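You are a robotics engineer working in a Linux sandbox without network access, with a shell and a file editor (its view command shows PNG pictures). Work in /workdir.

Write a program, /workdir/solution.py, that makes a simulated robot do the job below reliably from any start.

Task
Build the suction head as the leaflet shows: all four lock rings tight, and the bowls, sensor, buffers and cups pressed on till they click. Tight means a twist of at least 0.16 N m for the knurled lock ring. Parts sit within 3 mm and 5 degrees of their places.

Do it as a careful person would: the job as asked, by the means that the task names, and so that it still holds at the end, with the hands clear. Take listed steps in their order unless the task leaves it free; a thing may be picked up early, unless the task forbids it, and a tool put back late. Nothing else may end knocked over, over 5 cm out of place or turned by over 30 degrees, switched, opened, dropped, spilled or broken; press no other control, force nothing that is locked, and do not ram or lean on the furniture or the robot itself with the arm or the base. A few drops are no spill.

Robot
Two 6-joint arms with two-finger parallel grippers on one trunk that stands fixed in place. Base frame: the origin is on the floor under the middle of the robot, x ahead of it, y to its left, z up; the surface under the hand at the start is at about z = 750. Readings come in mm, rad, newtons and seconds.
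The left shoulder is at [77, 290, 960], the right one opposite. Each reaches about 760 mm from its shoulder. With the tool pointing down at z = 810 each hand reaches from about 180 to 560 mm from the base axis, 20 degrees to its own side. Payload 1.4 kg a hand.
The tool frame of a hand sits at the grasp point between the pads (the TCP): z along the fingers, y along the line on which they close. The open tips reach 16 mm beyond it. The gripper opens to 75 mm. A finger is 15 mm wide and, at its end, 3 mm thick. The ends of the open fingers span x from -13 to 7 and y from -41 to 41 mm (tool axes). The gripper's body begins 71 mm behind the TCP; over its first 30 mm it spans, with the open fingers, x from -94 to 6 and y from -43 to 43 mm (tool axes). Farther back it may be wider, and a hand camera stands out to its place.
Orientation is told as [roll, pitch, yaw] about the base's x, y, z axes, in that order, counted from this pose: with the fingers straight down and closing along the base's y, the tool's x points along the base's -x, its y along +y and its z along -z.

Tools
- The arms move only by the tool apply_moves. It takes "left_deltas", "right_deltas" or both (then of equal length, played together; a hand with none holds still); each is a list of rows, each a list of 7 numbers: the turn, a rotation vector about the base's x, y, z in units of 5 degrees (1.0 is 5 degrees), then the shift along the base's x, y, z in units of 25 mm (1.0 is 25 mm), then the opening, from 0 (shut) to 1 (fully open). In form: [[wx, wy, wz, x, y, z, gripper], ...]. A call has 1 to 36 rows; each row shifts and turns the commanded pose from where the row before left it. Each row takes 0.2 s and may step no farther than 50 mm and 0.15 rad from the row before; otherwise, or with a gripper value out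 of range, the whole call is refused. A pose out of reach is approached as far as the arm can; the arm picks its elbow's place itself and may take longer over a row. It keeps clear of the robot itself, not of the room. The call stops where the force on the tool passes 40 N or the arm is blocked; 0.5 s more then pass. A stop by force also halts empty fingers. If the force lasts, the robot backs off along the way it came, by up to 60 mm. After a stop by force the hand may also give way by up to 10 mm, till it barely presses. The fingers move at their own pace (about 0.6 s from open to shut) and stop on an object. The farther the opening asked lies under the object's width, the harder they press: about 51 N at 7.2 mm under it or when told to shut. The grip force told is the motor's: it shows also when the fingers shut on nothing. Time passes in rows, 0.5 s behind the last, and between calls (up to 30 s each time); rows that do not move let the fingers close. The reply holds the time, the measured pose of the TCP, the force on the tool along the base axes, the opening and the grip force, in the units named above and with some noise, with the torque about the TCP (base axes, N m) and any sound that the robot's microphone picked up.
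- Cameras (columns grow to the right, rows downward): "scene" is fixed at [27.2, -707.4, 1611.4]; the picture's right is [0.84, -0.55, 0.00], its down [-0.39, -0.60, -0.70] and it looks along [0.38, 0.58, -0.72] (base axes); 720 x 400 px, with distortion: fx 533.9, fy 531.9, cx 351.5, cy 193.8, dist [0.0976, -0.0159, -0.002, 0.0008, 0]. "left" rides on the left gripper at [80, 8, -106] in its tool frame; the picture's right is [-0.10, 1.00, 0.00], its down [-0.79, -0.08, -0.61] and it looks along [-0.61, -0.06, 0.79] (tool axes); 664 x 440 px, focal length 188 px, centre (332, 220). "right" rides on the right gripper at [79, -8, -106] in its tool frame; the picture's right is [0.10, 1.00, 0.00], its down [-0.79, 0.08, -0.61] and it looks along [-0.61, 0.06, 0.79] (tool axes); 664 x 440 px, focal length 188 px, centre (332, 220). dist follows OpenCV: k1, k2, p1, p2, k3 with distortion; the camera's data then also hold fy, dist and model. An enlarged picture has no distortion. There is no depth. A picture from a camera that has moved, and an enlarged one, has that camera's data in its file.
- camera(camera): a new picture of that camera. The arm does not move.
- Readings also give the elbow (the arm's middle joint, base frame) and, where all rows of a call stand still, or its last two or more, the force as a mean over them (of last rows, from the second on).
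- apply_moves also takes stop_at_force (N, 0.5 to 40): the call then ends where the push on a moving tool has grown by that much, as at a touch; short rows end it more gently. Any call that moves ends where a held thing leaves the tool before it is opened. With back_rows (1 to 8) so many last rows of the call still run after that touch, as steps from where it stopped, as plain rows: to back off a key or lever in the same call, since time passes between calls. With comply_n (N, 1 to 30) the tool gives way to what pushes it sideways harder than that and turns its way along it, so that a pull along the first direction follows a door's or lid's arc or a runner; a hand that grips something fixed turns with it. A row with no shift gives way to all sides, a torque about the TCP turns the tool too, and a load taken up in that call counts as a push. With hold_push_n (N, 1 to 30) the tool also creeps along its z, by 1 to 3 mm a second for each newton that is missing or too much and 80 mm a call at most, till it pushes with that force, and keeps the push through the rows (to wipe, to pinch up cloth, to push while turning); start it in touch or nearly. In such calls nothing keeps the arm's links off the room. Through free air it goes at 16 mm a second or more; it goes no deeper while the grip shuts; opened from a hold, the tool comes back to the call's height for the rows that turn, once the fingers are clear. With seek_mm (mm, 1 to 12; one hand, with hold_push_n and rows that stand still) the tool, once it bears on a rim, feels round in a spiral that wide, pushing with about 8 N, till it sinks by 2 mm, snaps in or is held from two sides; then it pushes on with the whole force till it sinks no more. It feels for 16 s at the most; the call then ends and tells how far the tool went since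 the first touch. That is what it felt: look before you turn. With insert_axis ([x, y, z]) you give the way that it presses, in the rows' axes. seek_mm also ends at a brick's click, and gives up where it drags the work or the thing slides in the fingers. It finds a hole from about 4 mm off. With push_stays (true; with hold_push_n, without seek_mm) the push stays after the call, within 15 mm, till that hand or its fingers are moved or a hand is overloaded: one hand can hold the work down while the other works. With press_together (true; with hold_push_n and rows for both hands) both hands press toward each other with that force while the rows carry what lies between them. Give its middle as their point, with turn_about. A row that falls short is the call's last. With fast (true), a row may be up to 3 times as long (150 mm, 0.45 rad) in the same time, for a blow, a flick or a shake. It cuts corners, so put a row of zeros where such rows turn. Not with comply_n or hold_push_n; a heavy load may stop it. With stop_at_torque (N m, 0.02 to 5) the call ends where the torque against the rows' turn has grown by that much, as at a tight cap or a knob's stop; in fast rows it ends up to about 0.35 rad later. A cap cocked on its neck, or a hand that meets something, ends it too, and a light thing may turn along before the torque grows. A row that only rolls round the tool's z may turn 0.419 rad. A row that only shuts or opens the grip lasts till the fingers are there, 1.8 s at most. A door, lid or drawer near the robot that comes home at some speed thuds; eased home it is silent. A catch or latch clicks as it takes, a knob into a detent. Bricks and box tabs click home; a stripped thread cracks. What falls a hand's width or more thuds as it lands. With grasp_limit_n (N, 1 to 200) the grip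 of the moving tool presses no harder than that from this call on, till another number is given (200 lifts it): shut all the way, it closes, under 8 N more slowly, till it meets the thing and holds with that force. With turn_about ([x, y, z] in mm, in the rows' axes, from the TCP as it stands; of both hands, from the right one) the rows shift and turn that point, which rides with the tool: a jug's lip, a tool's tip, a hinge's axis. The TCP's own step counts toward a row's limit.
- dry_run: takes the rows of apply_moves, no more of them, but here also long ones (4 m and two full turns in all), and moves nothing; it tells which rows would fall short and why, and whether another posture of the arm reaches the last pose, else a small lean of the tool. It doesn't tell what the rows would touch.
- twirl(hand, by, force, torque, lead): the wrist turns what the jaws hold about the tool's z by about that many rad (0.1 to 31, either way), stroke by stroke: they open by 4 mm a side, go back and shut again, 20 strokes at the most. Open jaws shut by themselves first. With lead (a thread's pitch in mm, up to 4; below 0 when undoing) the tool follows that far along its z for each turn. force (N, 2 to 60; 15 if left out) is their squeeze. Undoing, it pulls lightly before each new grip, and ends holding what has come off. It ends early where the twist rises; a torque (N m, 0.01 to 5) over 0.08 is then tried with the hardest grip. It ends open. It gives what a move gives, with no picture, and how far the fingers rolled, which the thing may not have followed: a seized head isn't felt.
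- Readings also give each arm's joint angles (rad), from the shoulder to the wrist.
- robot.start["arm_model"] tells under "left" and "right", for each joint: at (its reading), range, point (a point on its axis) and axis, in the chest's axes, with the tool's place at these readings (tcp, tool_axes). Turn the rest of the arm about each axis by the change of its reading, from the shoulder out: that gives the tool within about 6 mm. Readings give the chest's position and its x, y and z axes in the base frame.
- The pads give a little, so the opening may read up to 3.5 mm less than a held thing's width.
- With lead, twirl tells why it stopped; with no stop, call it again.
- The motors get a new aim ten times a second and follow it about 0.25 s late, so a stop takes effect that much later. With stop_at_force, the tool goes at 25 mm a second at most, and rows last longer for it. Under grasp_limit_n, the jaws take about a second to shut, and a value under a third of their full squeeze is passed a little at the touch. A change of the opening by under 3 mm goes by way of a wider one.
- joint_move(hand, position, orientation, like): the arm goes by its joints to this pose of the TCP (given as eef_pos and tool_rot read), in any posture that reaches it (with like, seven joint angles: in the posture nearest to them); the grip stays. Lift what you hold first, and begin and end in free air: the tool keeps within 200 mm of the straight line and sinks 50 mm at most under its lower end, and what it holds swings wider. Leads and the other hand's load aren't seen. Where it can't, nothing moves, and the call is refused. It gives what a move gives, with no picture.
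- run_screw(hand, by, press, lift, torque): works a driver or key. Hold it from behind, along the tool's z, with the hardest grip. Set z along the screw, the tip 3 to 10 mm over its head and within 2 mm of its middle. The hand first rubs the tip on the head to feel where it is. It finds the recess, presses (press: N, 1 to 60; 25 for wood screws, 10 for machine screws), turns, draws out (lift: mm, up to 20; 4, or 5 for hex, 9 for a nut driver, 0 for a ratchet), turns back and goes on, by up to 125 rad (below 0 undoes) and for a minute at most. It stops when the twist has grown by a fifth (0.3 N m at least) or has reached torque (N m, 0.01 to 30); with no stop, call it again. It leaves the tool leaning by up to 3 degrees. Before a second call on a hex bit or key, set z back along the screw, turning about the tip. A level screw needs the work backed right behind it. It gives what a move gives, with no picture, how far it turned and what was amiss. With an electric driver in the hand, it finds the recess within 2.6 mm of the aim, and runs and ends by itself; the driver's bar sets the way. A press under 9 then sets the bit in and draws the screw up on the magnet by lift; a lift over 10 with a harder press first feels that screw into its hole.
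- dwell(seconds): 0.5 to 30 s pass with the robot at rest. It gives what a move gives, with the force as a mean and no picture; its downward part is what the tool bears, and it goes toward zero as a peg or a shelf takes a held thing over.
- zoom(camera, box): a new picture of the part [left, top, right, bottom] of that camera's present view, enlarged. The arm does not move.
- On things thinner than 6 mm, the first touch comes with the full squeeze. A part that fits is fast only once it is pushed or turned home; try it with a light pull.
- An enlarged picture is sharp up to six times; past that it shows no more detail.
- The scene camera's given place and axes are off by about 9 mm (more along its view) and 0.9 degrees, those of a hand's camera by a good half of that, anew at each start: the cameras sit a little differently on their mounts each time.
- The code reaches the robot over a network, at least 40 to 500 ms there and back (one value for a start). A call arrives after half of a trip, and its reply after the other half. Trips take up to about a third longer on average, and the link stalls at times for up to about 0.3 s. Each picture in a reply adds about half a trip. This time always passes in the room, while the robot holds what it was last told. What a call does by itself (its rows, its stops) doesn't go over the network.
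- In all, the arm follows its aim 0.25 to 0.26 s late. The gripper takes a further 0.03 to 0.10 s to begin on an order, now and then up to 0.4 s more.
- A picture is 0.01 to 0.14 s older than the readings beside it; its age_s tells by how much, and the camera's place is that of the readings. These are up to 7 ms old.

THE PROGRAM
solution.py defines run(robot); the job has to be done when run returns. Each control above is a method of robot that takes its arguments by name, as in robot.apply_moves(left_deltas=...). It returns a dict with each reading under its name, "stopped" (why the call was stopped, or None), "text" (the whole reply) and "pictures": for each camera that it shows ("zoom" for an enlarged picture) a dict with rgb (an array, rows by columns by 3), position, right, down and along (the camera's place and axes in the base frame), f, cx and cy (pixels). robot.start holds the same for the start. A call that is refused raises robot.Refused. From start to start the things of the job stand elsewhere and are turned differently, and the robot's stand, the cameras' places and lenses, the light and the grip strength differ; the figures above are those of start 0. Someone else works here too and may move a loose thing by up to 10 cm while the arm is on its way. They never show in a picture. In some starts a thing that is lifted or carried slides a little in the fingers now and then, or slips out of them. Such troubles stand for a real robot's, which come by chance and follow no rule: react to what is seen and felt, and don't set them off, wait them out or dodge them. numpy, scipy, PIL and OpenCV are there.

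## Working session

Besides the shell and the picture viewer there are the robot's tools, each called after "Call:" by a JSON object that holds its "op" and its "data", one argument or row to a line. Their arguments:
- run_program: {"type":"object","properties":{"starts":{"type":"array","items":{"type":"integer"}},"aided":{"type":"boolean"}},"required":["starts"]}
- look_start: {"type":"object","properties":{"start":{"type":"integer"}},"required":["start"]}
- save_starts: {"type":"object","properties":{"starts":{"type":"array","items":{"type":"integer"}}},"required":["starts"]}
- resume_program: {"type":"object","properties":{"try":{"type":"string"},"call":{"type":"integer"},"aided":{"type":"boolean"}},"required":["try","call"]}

Start 0 reads:
t: 0.0
left_eef_pos: [311.1, 118.2, 991.8]
left_tool_rot: [-0.01, -0.002, -0.003]
left_force: [0.5, -0.4, 0.8]
left_ft_torque: [-0.04, -0.01, 0.01]
left_gripper_width: 74.9
left_grasp_force: 0.1
left_joint angles: [0.548, 0.281, 0.0, 1.457, 1.396, 1.562, 0.545]
left_elbow: [142.4, 252.2, 1214.8]
right_eef_pos: [301.5, -140.3, 991.0]
right_tool_rot: [0.012, -0.002, 0.005]
right_force: [0.7, 0.2, 0.5]
right_ft_torque: [0.02, -0.01, 0.0]
right_gripper_width: 75.0
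right_grasp_force: 0.1
right_joint angles: [0.506, 0.206, 0.0, 1.555, 1.374, 1.562, 0.503]
right_elbow: [124.2, -267.7, 1217.7]
chest position: [0.1, 0.0, 959.9]
chest axes: [[1.0, -0.0002, 0.0], [0.0002, 1.0, 0.0], [0.0, 0.0, 1.0]]
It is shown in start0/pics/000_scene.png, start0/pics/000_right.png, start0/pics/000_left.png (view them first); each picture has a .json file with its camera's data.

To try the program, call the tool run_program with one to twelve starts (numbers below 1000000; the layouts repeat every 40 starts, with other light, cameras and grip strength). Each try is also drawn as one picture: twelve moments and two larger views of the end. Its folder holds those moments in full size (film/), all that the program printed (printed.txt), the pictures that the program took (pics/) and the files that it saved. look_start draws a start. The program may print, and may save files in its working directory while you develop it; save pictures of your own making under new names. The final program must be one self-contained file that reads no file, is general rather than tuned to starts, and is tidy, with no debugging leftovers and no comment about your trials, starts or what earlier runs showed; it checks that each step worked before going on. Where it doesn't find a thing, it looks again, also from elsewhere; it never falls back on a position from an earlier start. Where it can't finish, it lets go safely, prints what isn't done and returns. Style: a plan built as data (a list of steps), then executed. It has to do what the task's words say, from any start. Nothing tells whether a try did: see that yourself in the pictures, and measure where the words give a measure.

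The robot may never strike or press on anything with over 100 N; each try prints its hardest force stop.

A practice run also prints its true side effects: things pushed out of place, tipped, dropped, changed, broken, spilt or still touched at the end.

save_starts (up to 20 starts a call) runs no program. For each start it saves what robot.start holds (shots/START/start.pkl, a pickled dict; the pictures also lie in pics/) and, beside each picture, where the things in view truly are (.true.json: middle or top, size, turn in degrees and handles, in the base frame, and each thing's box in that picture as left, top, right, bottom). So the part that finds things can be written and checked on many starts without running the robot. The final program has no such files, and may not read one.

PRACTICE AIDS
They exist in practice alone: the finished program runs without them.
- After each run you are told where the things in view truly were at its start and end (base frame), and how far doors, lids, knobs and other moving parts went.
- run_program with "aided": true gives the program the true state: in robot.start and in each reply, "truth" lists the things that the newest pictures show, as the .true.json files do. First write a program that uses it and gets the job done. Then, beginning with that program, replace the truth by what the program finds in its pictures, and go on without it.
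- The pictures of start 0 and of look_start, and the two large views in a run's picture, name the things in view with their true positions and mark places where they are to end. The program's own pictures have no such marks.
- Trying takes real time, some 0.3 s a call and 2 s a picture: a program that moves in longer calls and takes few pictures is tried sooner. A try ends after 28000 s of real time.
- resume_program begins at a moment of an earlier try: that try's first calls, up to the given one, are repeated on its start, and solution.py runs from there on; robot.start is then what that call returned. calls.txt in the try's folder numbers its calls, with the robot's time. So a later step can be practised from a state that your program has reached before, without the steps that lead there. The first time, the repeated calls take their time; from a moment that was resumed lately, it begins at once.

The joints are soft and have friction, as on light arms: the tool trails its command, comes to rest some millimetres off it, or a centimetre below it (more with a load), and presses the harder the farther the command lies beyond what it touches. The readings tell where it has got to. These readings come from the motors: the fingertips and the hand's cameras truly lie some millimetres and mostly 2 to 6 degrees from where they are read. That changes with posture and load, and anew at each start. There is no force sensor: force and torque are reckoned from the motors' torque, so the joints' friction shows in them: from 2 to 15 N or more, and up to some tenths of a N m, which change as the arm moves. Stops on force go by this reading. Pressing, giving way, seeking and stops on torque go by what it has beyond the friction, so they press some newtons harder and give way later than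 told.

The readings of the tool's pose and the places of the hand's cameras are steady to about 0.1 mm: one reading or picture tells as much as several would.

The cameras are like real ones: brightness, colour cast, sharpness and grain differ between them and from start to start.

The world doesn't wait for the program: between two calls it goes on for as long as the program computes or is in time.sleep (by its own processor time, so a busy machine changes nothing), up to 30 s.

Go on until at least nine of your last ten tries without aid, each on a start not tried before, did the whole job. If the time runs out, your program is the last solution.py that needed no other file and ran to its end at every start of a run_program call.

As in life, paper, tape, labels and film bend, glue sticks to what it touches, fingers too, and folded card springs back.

```bash
cd /workdir; ls -laR . | head -50; cat start0/pics/*.json; nproc; free -g; python3 -c "import numpy, scipy, cv2, PIL; print(numpy.__version__, scipy.__version__, cv2.__version__, PIL.__version__)"; python3 --version
```

```text
.:
total 16
drwxr-xr-x  4 agent agent 4096 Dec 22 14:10 .
drwxr-xr-x 22 root  root  4096 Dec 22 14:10 ..
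drwxr-xr-x  2 agent agent 4096 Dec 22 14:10 pics
drwxr-xr-x  3 agent agent 4096 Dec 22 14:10 start0

./pics:
total 8
drwxr-xr-x 2 agent agent 4096 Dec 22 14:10 .
drwxr-xr-x 4 agent agent 4096 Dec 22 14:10 ..

./start0:
total 12
drwxr-xr-x 3 agent agent 4096 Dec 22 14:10 .
drwxr-xr-x 4 agent agent 4096 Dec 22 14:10 ..
drwxr-xr-x 2 agent agent 4096 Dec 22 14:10 pics

./start0/pics:
total 1164
drwxr-xr-x 2 agent agent   4096 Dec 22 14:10 .
drwxr-xr-x 3 agent agent   4096 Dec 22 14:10 ..
-rw-r--r-- 1 agent agent    196 Jan  1  1970 000_left.json
-rw-r--r-- 1 agent agent 365326 Jan  1  1970 000_left.png
-rw-r--r-- 1 agent agent    196 Jan  1  1970 000_right.json
-rw-r--r-- 1 agent agent 380705 Jan  1  1970 000_right.png
-rw-r--r-- 1 agent agent    274 Jan  1  1970 000_scene.json
-rw-r--r-- 1 agent agent 419467 Jan  1  1970 000_scene.png
{"position": [230.8, 128.5, 1097.4], "right": [0.0991, 0.995, -0.011], "down": [0.7864, -0.0716, 0.6135], "along": [0.6097, -0.0694, -0.7896], "f": 188.3, "cx": 332.0, "cy": 220.0, "age_s": 0.082}{"position": [221.6, -148.2, 1096.3], "right": [-0.1039, 0.9945, 0.0114], "down": [0.786, 0.0751, 0.6136], "along": [0.6093, 0.0728, -0.7896], "f": 188.3, "cx": 332.0, "cy": 220.0, "age_s": 0.099}{"position": [27.2, -707.4, 1611.4], "right": [0.8367, -0.5477, 0.0], "down": [-0.3919, -0.5986, -0.6987], "along": [0.3827, 0.5845, -0.7155], "f": 533.9, "cx": 351.5, "cy": 193.8, "fy": 531.9, "dist": [0.0976, -0.0159, -0.002, 0.0008, 0], "model": "radial", "age_s": 0.074}2
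               total        used        free      shared  buff/cache   available
Mem:               3           0           3           0           0           3
Swap:              0           0           0
2.3.5 1.16.1 4.12.0 12.3.0
Python 3.13.15
```

View /workdir/start0/pics/000_scene.png

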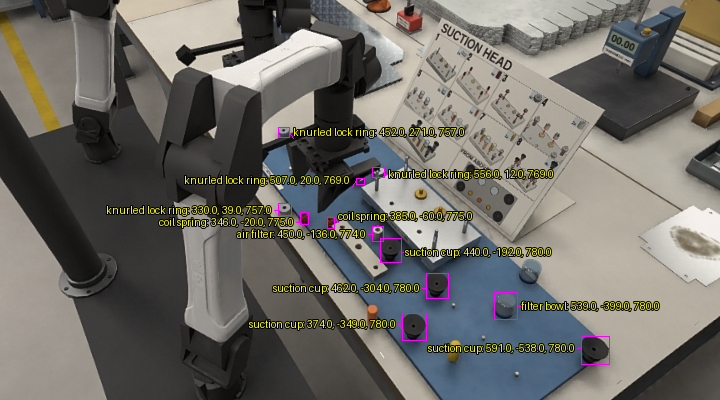

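View /workdir/start0/pics/000_right.png

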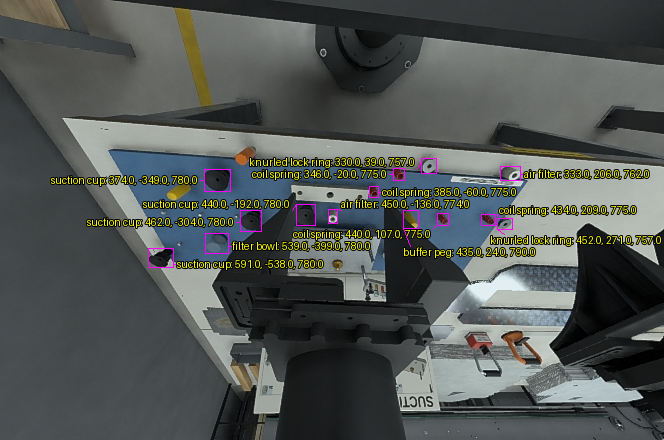

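View /workdir/start0/pics/000_left.png

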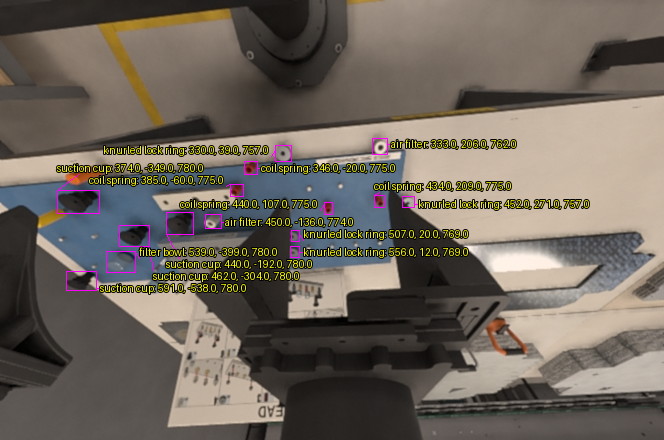

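Call:
{"op": "save_starts", "data": {
  "starts": [0,1,2,3,4,5,6,7,8,9,10,11,12,13,14,15,16,17,18,19]
}}

```text
shots/0: start.pkl, pics/000_scene.true.json, pics/000_right.true.json, pics/000_left.true.json
shots/1: start.pkl, pics/000_scene.true.json, pics/000_right.true.json, pics/000_left.true.json
shots/2: start.pkl, pics/000_scene.true.json, pics/000_right.true.json, pics/000_left.true.json
shots/3: start.pkl, pics/000_scene.true.json, pics/000_right.true.json, pics/000_left.true.json
shots/4: start.pkl, pics/000_scene.true.json, pics/000_right.true.json, pics/000_left.true.json
shots/5: start.pkl, pics/000_scene.true.json, pics/000_right.true.json, pics/000_left.true.json
shots/6: start.pkl, pics/000_scene.true.json, pics/000_right.true.json, pics/000_left.true.json
shots/7: start.pkl, pics/000_scene.true.json, pics/000_right.true.json, pics/000_left.true.json
shots/8: start.pkl, pics/000_scene.true.json, pics/000_right.true.json, pics/000_left.true.json
shots/9: start.pkl, pics/000_scene.true.json, pics/000_right.true.json, pics/000_left.true.json
shots/10: start.pkl, pics/000_scene.true.json, pics/000_right.true.json, pics/000_left.true.json
shots/11: start.pkl, pics/000_scene.true.json, pics/000_right.true.json, pics/000_left.true.json
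shots/12: start.pkl, pics/000_scene.true.json, pics/000_right.true.json, pics/000_left.true.json
shots/13: start.pkl, pics/000_scene.true.json, pics/000_right.true.json, pics/000_left.true.json
shots/14: start.pkl, pics/000_scene.true.json, pics/000_right.true.json, pics/000_left.true.json
shots/15: start.pkl, pics/000_scene.true.json, pics/000_right.true.json, pics/000_left.true.json
shots/16: start.pkl, pics/000_scene.true.json, pics/000_right.true.json, pics/000_left.true.json
shots/17: start.pkl, pics/000_scene.true.json, pics/000_right.true.json, pics/000_left.true.json
shots/18: start.pkl, pics/000_scene.true.json, pics/000_right.true.json, pics/000_left.true.json
shots/19: start.pkl, pics/000_scene.true.json, pics/000_right.true.json, pics/000_left.true.json
```

Call:
{"op": "look_start", "data": {
  "start": 1
}}

```text
t: 0.0
left_eef_pos: [259.4, 82.8, 991.0]
left_tool_rot: [-0.008, 0.004, -0.004]
left_force: [0.0, -0.5, 0.1]
left_ft_torque: [0.02, -0.01, 0.02]
left_gripper_width: 75.0
left_grasp_force: 0.0
left_joint angles: [0.724, 0.204, 0.0, 1.559, 1.377, 1.562, 0.721]
left_elbow: [115.2, 249.8, 1219.6]
right_eef_pos: [258.4, -468.2, 989.3]
right_tool_rot: [-0.014, 0.005, -0.003]
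right_force: [0.5, 0.0, 0.0]
right_ft_torque: [-0.03, 0.02, 0.0]
right_gripper_width: 75.1
right_grasp_force: 0.0
right_joint angles: [-0.599, 0.084, 0.0, 1.702, 1.353, 1.585, -0.595]
right_elbow: [94.9, -324.2, 1221.2]
chest position: [-0.0, 0.0, 959.9]
chest axes: [[1.0, -0.0002, 0.0], [0.0002, 1.0, 0.0], [0.0, 0.0, 1.0]]
pictures: runs/002_start1/pics/000_scene.png, runs/002_start1/pics/000_right.png, runs/002_start1/pics/000_left.png
```

```bash
cd /workdir; ls -R shots/0 runs; cat shots/0/pics/000_scene.true.json; echo; cat shots/0/pics/000_right.true.json; python3 -c "
import pickle
d=pickle.load(open('shots/0/start.pkl','rb'))
for k,v in d.items():
    if k=='pictures':
        for c,p in v.items(): print(c,{kk:(vv if kk!='rgb' else vv.shape) for kk,vv in p.items()})
    else: print(k,':',v)
"
```

```text
runs:
002_start1

runs/002_start1:
pics

runs/002_start1/pics:
000_left.json
000_left.png
000_right.json
000_right.png
000_scene.json
000_scene.png

shots/0:
pics
start.pkl

shots/0/pics:
000_left.json
000_left.png
000_left.true.json
000_right.json
000_right.png
000_right.true.json
000_scene.json
000_scene.png
000_scene.true.json
{"time_s": 0.0, "things": [{"name": "coil spring", "centre": [434.0, 209.0, 775.0], "size": [15.0, 15.0, 26.0], "yaw": -170.0, "tilt": 0, "foot_top_z": [762.0, 788.0]}, {"name": "coil spring", "centre": [385.0, -60.0, 775.0], "size": [15.0, 15.0, 26.0], "yaw": -44.0, "tilt": 0, "foot_top_z": [762.0, 788.0], "box": [327, 217, 334, 228]}, {"name": "coil spring", "centre": [346.0, -20.0, 775.0], "size": [15.0, 15.0, 26.0], "yaw": 67.0, "tilt": 0, "foot_top_z": [762.0, 788.0], "box": [300, 212, 308, 224]}, {"name": "coil spring", "centre": [440.0, 107.0, 775.0], "size": [15.0, 15.0, 26.0], "yaw": 14.0, "tilt": 0, "foot_top_z": [762.0, 788.0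]}, {"name": "air filter", "centre": [333.0, 206.0, 762.0], "size": [20.0, 20.0, 24.0], "yaw": 98.0, "tilt": 0, "foot_top_z": [750.0, 774.0]}, {"name": "air filter", "centre": [450.0, -136.0, 774.0], "size": [20.0, 20.0, 24.0], "yaw": -143.0, "tilt": 0, "foot_top_z": [762.0, 786.0], "box": [372, 226, 383, 241]}, {"name": "knurled lock ring", "centre": [452.0, 271.0, 757.0], "size": [26.0, 26.0, 15.0], "yaw": -22.0, "tilt": 0, "foot_top_z": [750.0, 765.0], "box": [278, 127, 289, 137]}, {"name": "suction cup", "centre": [440.0, -192.0, 780.0], "size": [40.0, 40.0, 36.0], "yaw": -176.0, "tilt": 0, "foot_top_z": [762.0, 798.0], "box": [380, 238, 401, 262]}, {"name": "knurled lock ring", "centre": [330.0, 39.0, 757.0], "size": [26.0, 26.0, 15.0], "yaw": -123.0, "tilt": 0, "foot_top_z": [750.0, 765.0], "box": [278, 203, 291, 215]}, {"name": "suction cup", "centre": [374.0, -349.0, 780.0], "size": [40.0, 40.0, 36.0], "yaw": -76.0, "tilt": 0, "foot_top_z": [762.0, 798.0], "box": [402, 313, 426, 340]}, {"name": "knurled lock ring", "centre": [507.0, 20.0, 769.0], "size": [26.0, 26.0, 15.0], "yaw": 37.0, "tilt": 0, "foot_top_z": [762.0, 777.0], "box": [356, 178, 364, 184]}, {"name": "suction cup", "centre": [462.0, -304.0, 780.0], "size": [40.0, 40.0, 36.0], "yaw": -119.0, "tilt": 0, "foot_top_z": [762.0, 798.0], "box": [426, 273, 448, 298]}, {"name": "knurled lock ring", "centre": [556.0, 12.0, 769.0], "size": [26.0, 26.0, 15.0], "yaw": -71.0, "tilt": 0, "foot_top_z": [762.0, 777.0], "box": [372, 167, 384, 177]}, {"name": "suction cup", "centre": [591.0, -538.0, 780.0], "size": [40.0, 40.0, 36.0], "yaw": 0.0, "tilt": 0, "foot_top_z": [762.0, 798.0], "box": [581, 336, 609, 364]}, {"name": "filter bowl", "centre": [539.0, -399.0, 780.0], "size": [33.0, 33.0, 37.0], "yaw": -125.0, "tilt":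 0, "foot_top_z": [762.0, 799.0], "box": [494, 292, 517, 319]}, {"name": "buffer peg", "centre": [435.0, 24.0, 790.0], "size": [18.0, 18.0, 56.0], "yaw": 46.0, "tilt": 0, "foot_top_z": [762.0, 818.0]}]}
{"time_s": 0.0, "things": [{"name": "coil spring", "centre": [434.0, 209.0, 775.0], "size": [15.0, 15.0, 26.0], "yaw": -170.0, "tilt": 0, "foot_top_z": [762.0, 788.0], "box": [481, 214, 495, 225]}, {"name": "coil spring", "centre": [385.0, -60.0, 775.0], "size": [15.0, 15.0, 26.0], "yaw": -44.0, "tilt": 0, "foot_top_z": [762.0, 788.0], "box": [369, 186, 378, 197]}, {"name": "coil spring", "centre": [346.0, -20.0, 775.0], "size": [15.0, 15.0, 26.0], "yaw": 67.0, "tilt": 0, "foot_top_z": [762.0, 788.0], "box": [393, 168, 404, 180]}, {"name": "coil spring", "centre": [440.0, 107.0, 775.0], "size": [15.0, 15.0, 26.0], "yaw": 14.0, "tilt": 0, "foot_top_z": [762.0, 788.0], "box": [437, 213, 448, 225]}, {"name": "air filter", "centre": [333.0, 206.0, 762.0], "size": [20.0, 20.0, 24.0], "yaw": 98.0, "tilt": 0, "foot_top_z": [750.0, 774.0], "box": [500, 166, 520, 180]}, {"name": "air filter", "centre": [450.0, -136.0, 774.0], "size": [20.0, 20.0, 24.0], "yaw": -143.0, "tilt": 0, "foot_top_z": [762.0, 786.0], "box": [328, 209, 337, 223]}, {"name": "knurled lock ring", "centre": [452.0, 271.0, 757.0], "size": [26.0, 26.0, 15.0], "yaw": -22.0, "tilt": 0, "foot_top_z": [750.0, 765.0], "box": [497, 218, 512, 229]}, {"name": "suction cup", "centre": [440.0, -192.0, 780.0], "size": [40.0, 40.0, 36.0], "yaw": -176.0, "tilt": 0, "foot_top_z": [762.0, 798.0], "box": [296, 204, 315, 225]}, {"name": "knurled lock ring", "centre": [330.0, 39.0, 757.0], "size": [26.0, 26.0, 15.0], "yaw": -123.0, "tilt": 0, "foot_top_z": [750.0, 765.0], "box": [421, 158, 436, 173]}, {"name": "suction cup", "centre":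 [374.0, -349.0, 780.0], "size": [40.0, 40.0, 36.0], "yaw": -76.0, "tilt": 0, "foot_top_z": [762.0, 798.0], "box": [204, 169, 230, 191]}, {"name": "knurled lock ring", "centre": [507.0, 20.0, 769.0], "size": [26.0, 26.0, 15.0], "yaw": 37.0, "tilt": 0, "foot_top_z": [762.0, 777.0]}, {"name": "suction cup", "centre": [462.0, -304.0, 780.0], "size": [40.0, 40.0, 36.0], "yaw": -119.0, "tilt": 0, "foot_top_z": [762.0, 798.0], "box": [240, 210, 261, 231]}, {"name": "knurled lock ring", "centre": [556.0, 12.0, 769.0], "size": [26.0, 26.0, 15.0], "yaw": -71.0, "tilt": 0, "foot_top_z": [762.0, 777.0]}, {"name": "suction cup", "centre": [591.0, -538.0, 780.0], "size": [40.0, 40.0, 36.0], "yaw": 0.0, "tilt": 0, "foot_top_z": [762.0, 798.0], "box": [148, 248, 173, 267]}, {"name": "filter bowl", "centre": [539.0, -399.0, 780.0], "size": [33.0, 33.0, 37.0], "yaw": -125.0, "tilt": 0, "foot_top_z": [762.0, 799.0], "box": [205, 233, 228, 253]}, {"name": "buffer peg", "centre": [435.0, 24.0, 790.0], "size": [18.0, 18.0, 56.0], "yaw": 46.0, "tilt": 0, "foot_top_z": [762.0, 818.0], "box": [403, 210, 418, 228]}]}stopped : None
text : t: 0.0
left_eef_pos: [311.1, 118.2, 991.8]
left_tool_rot: [-0.01, -0.002, -0.003]
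left_force: [0.5, -0.4, 0.8]
left_ft_torque: [-0.04, -0.01, 0.01]
left_gripper_width: 74.9
left_grasp_force: 0.1
left_joint angles: [0.548, 0.281, 0.0, 1.457, 1.396, 1.562, 0.545]
left_elbow: [142.4, 252.2, 1214.8]
right_eef_pos: [301.5, -140.3, 991.0]
right_tool_rot: [0.012, -0.002, 0.005]
right_force: [0.7, 0.2, 0.5]
right_ft_torque: [0.02, -0.01, 0.0]
right_gripper_width: 75.0
right_grasp_force: 0.1
right_joint angles: [0.506, 0.206, 0.0, 1.555, 1.374, 1.562, 0.503]
right_elbow: [124.2, -267.7, 1217.7]
chest position: [0.1, 0.0, 959.9]
chest axes: [[1.0, -0.0002, 0.0], [0.0002, 1.0, 0.0], [0.0, 0.0, 1.0]]
t : 0.0
left_eef_pos : [311.1, 118.2, 991.8]
left_tool_rot : [-0.01, -0.002, -0.003]
left_force : [0.5, -0.4, 0.8]
left_ft_torque : [-0.04, -0.01, 0.01]
left_gripper_width : 74.9
left_grasp_force : 0.1
left_joint angles : [0.548, 0.281, 0.0, 1.457, 1.396, 1.562, 0.545]
left_elbow : [142.4, 252.2, 1214.8]
right_eef_pos : [301.5, -140.3, 991.0]
right_tool_rot : [0.012, -0.002, 0.005]
right_force : [0.7, 0.2, 0.5]
right_ft_torque : [0.02, -0.01, 0.0]
right_gripper_width : 75.0
right_grasp_force : 0.1
right_joint angles : [0.506, 0.206, 0.0, 1.555, 1.374, 1.562, 0.503]
right_elbow : [124.2, -267.7, 1217.7]
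chest position : [0.1, 0.0, 959.9]
chest axes : [[1.0, -0.0002, 0.0], [0.0002, 1.0, 0.0], [0.0, 0.0, 1.0]]
scene {'position': array([  27.2, -707.4, 1611.4]), 'right': array([ 0.8367, -0.5477,  0.    ]), 'down': array([-0.3919, -0.5986, -0.6987]), 'along': array([ 0.3827,  0.5845, -0.7155]), 'f': 533.9, 'cx': 351.5, 'cy': 193.8, 'fy': 531.9, 'dist': array([ 0.0976, -0.0159, -0.002 ,  0.0008,  0.    ]), 'model': 'radial', 'age_s': 0.074, 'rgb': (400, 720, 3)}
right {'position': array([ 221.6, -148.2, 1096.3]), 'right': array([-0.1039,  0.9945,  0.0114]), 'down': array([0.786 , 0.0751, 0.6136]), 'along': array([ 0.6093,  0.0728, -0.7896]), 'f': 188.3, 'cx': 332.0, 'cy': 220.0, 'age_s': 0.099, 'rgb': (440, 664, 3)}
left {'position': array([ 230.8,  128.5, 1097.4]), 'right': array([ 0.0991,  0.995 , -0.011 ]), 'down': array([ 0.7864, -0.0716,  0.6135]), 'along': array([ 0.6097, -0.0694, -0.7896]), 'f': 188.3, 'cx': 332.0, 'cy': 220.0, 'age_s': 0.082, 'rgb': (440, 664, 3)}
arm_model : {'left': {'at': [0.54821, 0.281, 0.0, 1.45735, 1.39609, 1.56224, 0.54472], 'range': [[-2.58309, 3.01942], [-1.53589, 2.05949], [0.0, 0.0], [0.03491, 3.05433], [-1.53589, 1.53589], [0.03491, 3.10669], [-2.05949, 2.05949]], 'point': [[60.0, 300.0, -40.9], [77.1, 289.6, 0.0], [77.1, 289.6, 0.0], [139.5, 251.4, 253.7], [354.2, 120.3, 271.9], [388.4, 99.5, 198.2], [354.8, 119.6, 162.7]], 'axis': [[0.0, 0.0, -1.0], [0.5212, 0.8535, 0.0], [0.0, 0.0, 0.0], [0.5212, 0.8535, 0.0], [0.5212, 0.8535, 0.0], [0.8534, -0.5212, 0.0072], [-0.0016, 0.0111, 0.9999]], 'slides': [False, False, False, False, False, False, False], 'tcp': [311.0, 118.3, 31.6], 'tool_axes': [[-1.0, 0.0035, -0.0017], [0.0035, 0.9999, -0.0111], [0.0016, -0.0111, -0.9999]]}, 'right': {'at': [0.50649, 0.20525, 0.0, 1.55526, 1.37427, 1.56155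, 0.50178], 'range': [[-2.58309, 3.01942], [-1.53589, 2.05949], [0.0, 0.0], [0.03491, 3.05433], [-1.53589, 1.53589], [0.03491, 3.10669], [-2.05949, 2.05949]], 'point': [[60.0, -300.0, -40.9], [77.5, -290.3, 0.0], [77.5, -290.3, 0.0], [124.5, -264.2, 258.5], [344.8, -142.0, 271.2], [379.8, -122.6, 197.5], [345.3, -141.3, 161.9]], 'axis': [[0.0, 0.0, 1.0], [-0.4851, 0.8744, 0.0], [0.0, 0.0, 0.0], [-0.4851, 0.8744, 0.0], [-0.4851, 0.8744, 0.0], [-0.8744, -0.4851, -0.0069], [0.0015, 0.0115, -0.9999]], 'slides': [False, False, False, False, False, False, False], 'tcp': [301.5, -140.0, 30.8], 'tool_axes': [[-1.0, -0.0047, -0.0015], [-0.0047, 0.9999, 0.0114], [0.0015, 0.0115, -0.9999]]}}
```

View /workdir/runs/002_start1/pics/000_scene.png

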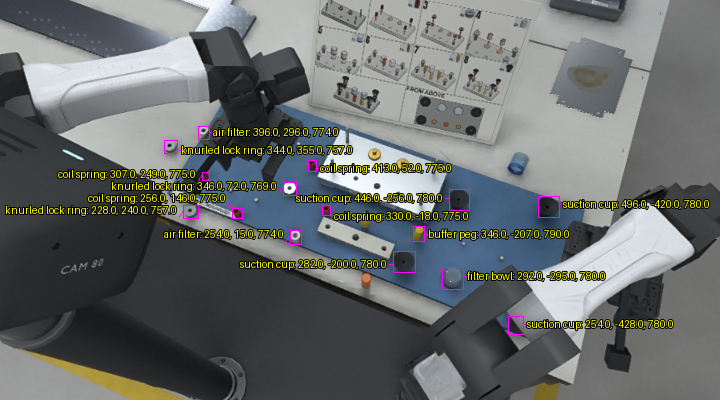

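```bash
cd /workdir; cat > solution.py <<'EOF'
import numpy as np
from PIL import Image
def run(robot):
    boxes = [(305,0,545,150),(310,0,430,67),(410,0,530,67),(305,40,425,107),(405,45,525,112),(320,70,440,137),(400,80,520,147),
             (315,130,455,210),(300,200,440,280),(500,135,580,180),(420,255,500,300),(330,255,410,300),(270,170,350,215),(380,200,460,245),(160,115,240,160)]
    for i,b in enumerate(boxes):
        r = robot.zoom(camera='scene', box=list(b))
        p = r['pictures']['zoom']
        print(i, p['rgb'].shape, p['f'], p['cx'], p['cy'], r['t'])
    print(r['text'])
    print(r.keys())
    print(dir(robot))
EOF
```

```text
(no output)
```

Call:
{"op": "run_program", "data": {
  "starts": [1],
  "aided": true
}}

```text
start 1: the program crashed; ended at 0 s after 1 calls; force stops 0; side effects: none; picture: runs/003_start1/film.png
truly, at the start (base frame, mm): coil spring middle [413.0, 52.0, 775.0], turned -16.0 degrees; coil spring middle [307.0, 249.0, 775.0], turned -10.0 degrees; coil spring middle [330.0, -18.0, 775.0], turned 13.0 degrees; coil spring middle [256.0, 146.0, 775.0], turned -107.0 degrees; air filter middle [254.0, 15.0, 774.0], turned 151.0 degrees; air filter middle [396.0, 296.0, 774.0], turned -17.0 degrees; knurled lock ring middle [344.0, 355.0, 757.0], turned 27.0 degrees; suction cup middle [446.0, -256.0, 780.0], turned 66.0 degrees; knurled lock ring middle [228.0, 240.0, 757.0], turned -103.0 degrees; suction cup middle [282.0, -200.0, 780.0], turned 126.0 degrees; knurled lock ring middle [439.0, 130.0, 769.0], turned -34.0 degrees; suction cup middle [254.0, -428.0, 780.0], turned -14.0 degrees; knurled lock ring middle [346.0, 72.0, 769.0], turned 40.0 degrees; suction cup middle [496.0, -420.0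, 780.0], turned 58.0 degrees; filter bowl middle [292.0, -295.0, 780.0], turned 12.0 degrees; buffer peg middle [346.0, -207.0, 790.0], turned 168.0 degrees
truly, at the end (base frame, mm): coil spring middle [413.0, 52.0, 775.0], turned -16.0 degrees; coil spring middle [307.0, 249.0, 775.0], turned -10.0 degrees; coil spring middle [330.0, -18.0, 775.0], turned 13.0 degrees; coil spring middle [256.0, 146.0, 775.0], turned -107.0 degrees; air filter middle [254.0, 15.0, 774.0], turned 151.0 degrees; air filter middle [396.0, 296.0, 774.0], turned -17.0 degrees; knurled lock ring middle [344.0, 355.0, 757.0], turned 27.0 degrees; suction cup middle [446.0, -256.0, 780.0], turned 66.0 degrees; knurled lock ring middle [228.0, 240.0, 757.0], turned -103.0 degrees; suction cup middle [282.0, -200.0, 780.0], turned 126.0 degrees; knurled lock ring middle [439.0, 130.0, 769.0], turned -34.0 degrees; suction cup middle [254.0, -428.0, 780.0], turned -14.0 degrees; knurled lock ring middle [346.0, 72.0, 769.0], turned 40.0 degrees; suction cup middle [496.0, -420.0, 780.0], turned 58.0 degrees; filter bowl middle [292.0, -295.0, 780.0], turned 12.0 degrees; buffer peg middle [346.0, -207.0, 790.0], turned 168.0 degrees
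Traceback (most recent call last):
  File "solution.py", line 9, in run
    print(i, p['rgb'].shape, p['f'], p['cx'], p['cy'], r['t'])
                                                       ~^^^^^
KeyError: 't'
```

```bash
cd /workdir; sed -i "s/, r\['t'\])/)/" solution.py; ls -R runs/003_start1; cat runs/003_start1/calls.txt
```

```text
runs/003_start1:
calls.txt
film
film.png
pics
printed.txt
solution.py

runs/003_start1/film:
00_0s.png
01_0s.png
02_0s.png
03_0s.png
04_0s.png
05_0s.png
06_0s.png
07_0s.png
08_0s.png
09_0s.png
10_0s.png
11_0s.png

runs/003_start1/pics:
000_left.json
000_left.png
000_right.json
000_right.png
000_scene.json
000_scene.png
001_zoom.json
001_zoom.png
1 0.1 s zoom
```

Call:
{"op": "run_program", "data": {
  "starts": [1],
  "aided": true
}}

```text
start 1: the program ran to its end; ended at 1 s after 15 calls; force stops 0; side effects: none; picture: runs/004_start1/film.png
truly, at the start (base frame, mm): coil spring middle [413.0, 52.0, 775.0], turned -16.0 degrees; coil spring middle [307.0, 249.0, 775.0], turned -10.0 degrees; coil spring middle [330.0, -18.0, 775.0], turned 13.0 degrees; coil spring middle [256.0, 146.0, 775.0], turned -107.0 degrees; air filter middle [254.0, 15.0, 774.0], turned 151.0 degrees; air filter middle [396.0, 296.0, 774.0], turned -17.0 degrees; knurled lock ring middle [344.0, 355.0, 757.0], turned 27.0 degrees; suction cup middle [446.0, -256.0, 780.0], turned 66.0 degrees; knurled lock ring middle [228.0, 240.0, 757.0], turned -103.0 degrees; suction cup middle [282.0, -200.0, 780.0], turned 126.0 degrees; knurled lock ring middle [439.0, 130.0, 769.0], turned -34.0 degrees; suction cup middle [254.0, -428.0, 780.0], turned -14.0 degrees; knurled lock ring middle [346.0, 72.0, 769.0], turned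 40.0 degrees; suction cup middle [496.0, -420.0, 780.0], turned 58.0 degrees; filter bowl middle [292.0, -295.0, 780.0], turned 12.0 degrees; buffer peg middle [346.0, -207.0, 790.0], turned 168.0 degrees
truly, at the end (base frame, mm): coil spring middle [413.0, 52.0, 775.0], turned -16.0 degrees; coil spring middle [307.0, 249.0, 775.0], turned -10.0 degrees; coil spring middle [330.0, -18.0, 775.0], turned 13.0 degrees; coil spring middle [256.0, 146.0, 775.0], turned -107.0 degrees; air filter middle [254.0, 15.0, 774.0], turned 151.0 degrees; air filter middle [396.0, 296.0, 774.0], turned -17.0 degrees; knurled lock ring middle [344.0, 355.0, 757.0], turned 27.0 degrees; suction cup middle [446.0, -256.0, 780.0], turned 66.0 degrees; knurled lock ring middle [228.0, 240.0, 757.0], turned -103.0 degrees; suction cup middle [282.0, -200.0, 780.0], turned 126.0 degrees; knurled lock ring middle [439.0, 130.0, 769.0], turned -34.0 degrees; suction cup middle [254.0, -428.0, 780.0], turned -14.0 degrees; knurled lock ring middle [346.0, 72.0, 769.0], turned 40.0 degrees; suction cup middle [496.0, -420.0, 780.0], turned 58.0 degrees; filter bowl middle [292.0, -295.0, 780.0], turned 12.0 degrees; buffer peg middle [346.0, -207.0, 790.0], turned 168.0 degrees
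0 (399, 720, 3) 1458.8 166.0 514.7
1 (399, 720, 3) 3285.0 249.6 1160.3
2 (399, 720, 3) 3256.0 -338.8 1147.9
3 (399, 720, 3) 3268.2 279.3 919.8
4 (399, 720, 3) 3235.8 -307.9 880.5
5 (399, 720, 3) 3243.9 190.6 737.1
6 (399, 720, 3) 3223.8 -277.6 673.5
7 (399, 720, 3) 2703.2 194.2 317.6
8 (399, 720, 3) 2700.4 268.6 -31.0
9 (399, 720, 3) 4817.9 -1288.5 517.6
10 (399, 720, 3) 4800.2 -591.8 -539.4
11 (399, 720, 3) 4817.9 196.3 -544.3
12 (399, 720, 3) 4791.4 725.2 210.5
13 (399, 720, 3) 4800.2 -243.1 -55.1
14 (399, 720, 3) 4800.2 1686.0 693.7
8.84 times; it has an f, cx and cy of its own
dict_keys(['stopped', 'text', '8.84 times; it has an f, cx and cy of its own', 'truth', 'pictures'])
['Refused', '__class__', '__delattr__', '__dict__', '__dir__', '__doc__', '__eq__', '__firstlineno__', '__format__', '__ge__', '__getattr__', '__getattribute__', '__getstate__', '__gt__', '__hash__', '__init__', '__init_subclass__', '__le__', '__lt__', '__module__', '__ne__', '__new__', '__reduce__', '__reduce_ex__', '__repr__', '__setattr__', '__sizeof__', '__static_attributes__', '__str__', '__subclasshook__', '__weakref__', '_answer', '_n', 'start']
```

```bash
cd /workdir; mkdir -p tmp; cat > tile.py <<'EOF'
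import sys
from PIL import Image
def tile(files, out, cols=2, scale=1.0):
    ims=[Image.open(f).convert('RGB') for f in files]
    w=int(max(i.width for i in ims)*scale);h=int(max(i.height for i in ims)*scale)
    rows=(len(ims)+cols-1)//cols
    o=Image.new('RGB',(w*cols,h*rows))
    for k,i in enumerate(ims):
        o.paste(i.resize((int(i.width*scale),int(i.height*scale)),Image.LANCZOS),((k%cols)*w,(k//cols)*h))
    o.save(out)
if __name__=='__main__':
    tile(sys.argv[4:],sys.argv[1],int(sys.argv[2]),float(sys.argv[3]))
EOF
P=runs/004_start1/pics; python3 tile.py tmp/a.png 2 1.0 $P/00[2-7]_zoom.png; python3 tile.py tmp/b.png 2 1.0 $P/00[8-9]_zoom.png $P/01*_zoom.png
```

```text
(no output)
```

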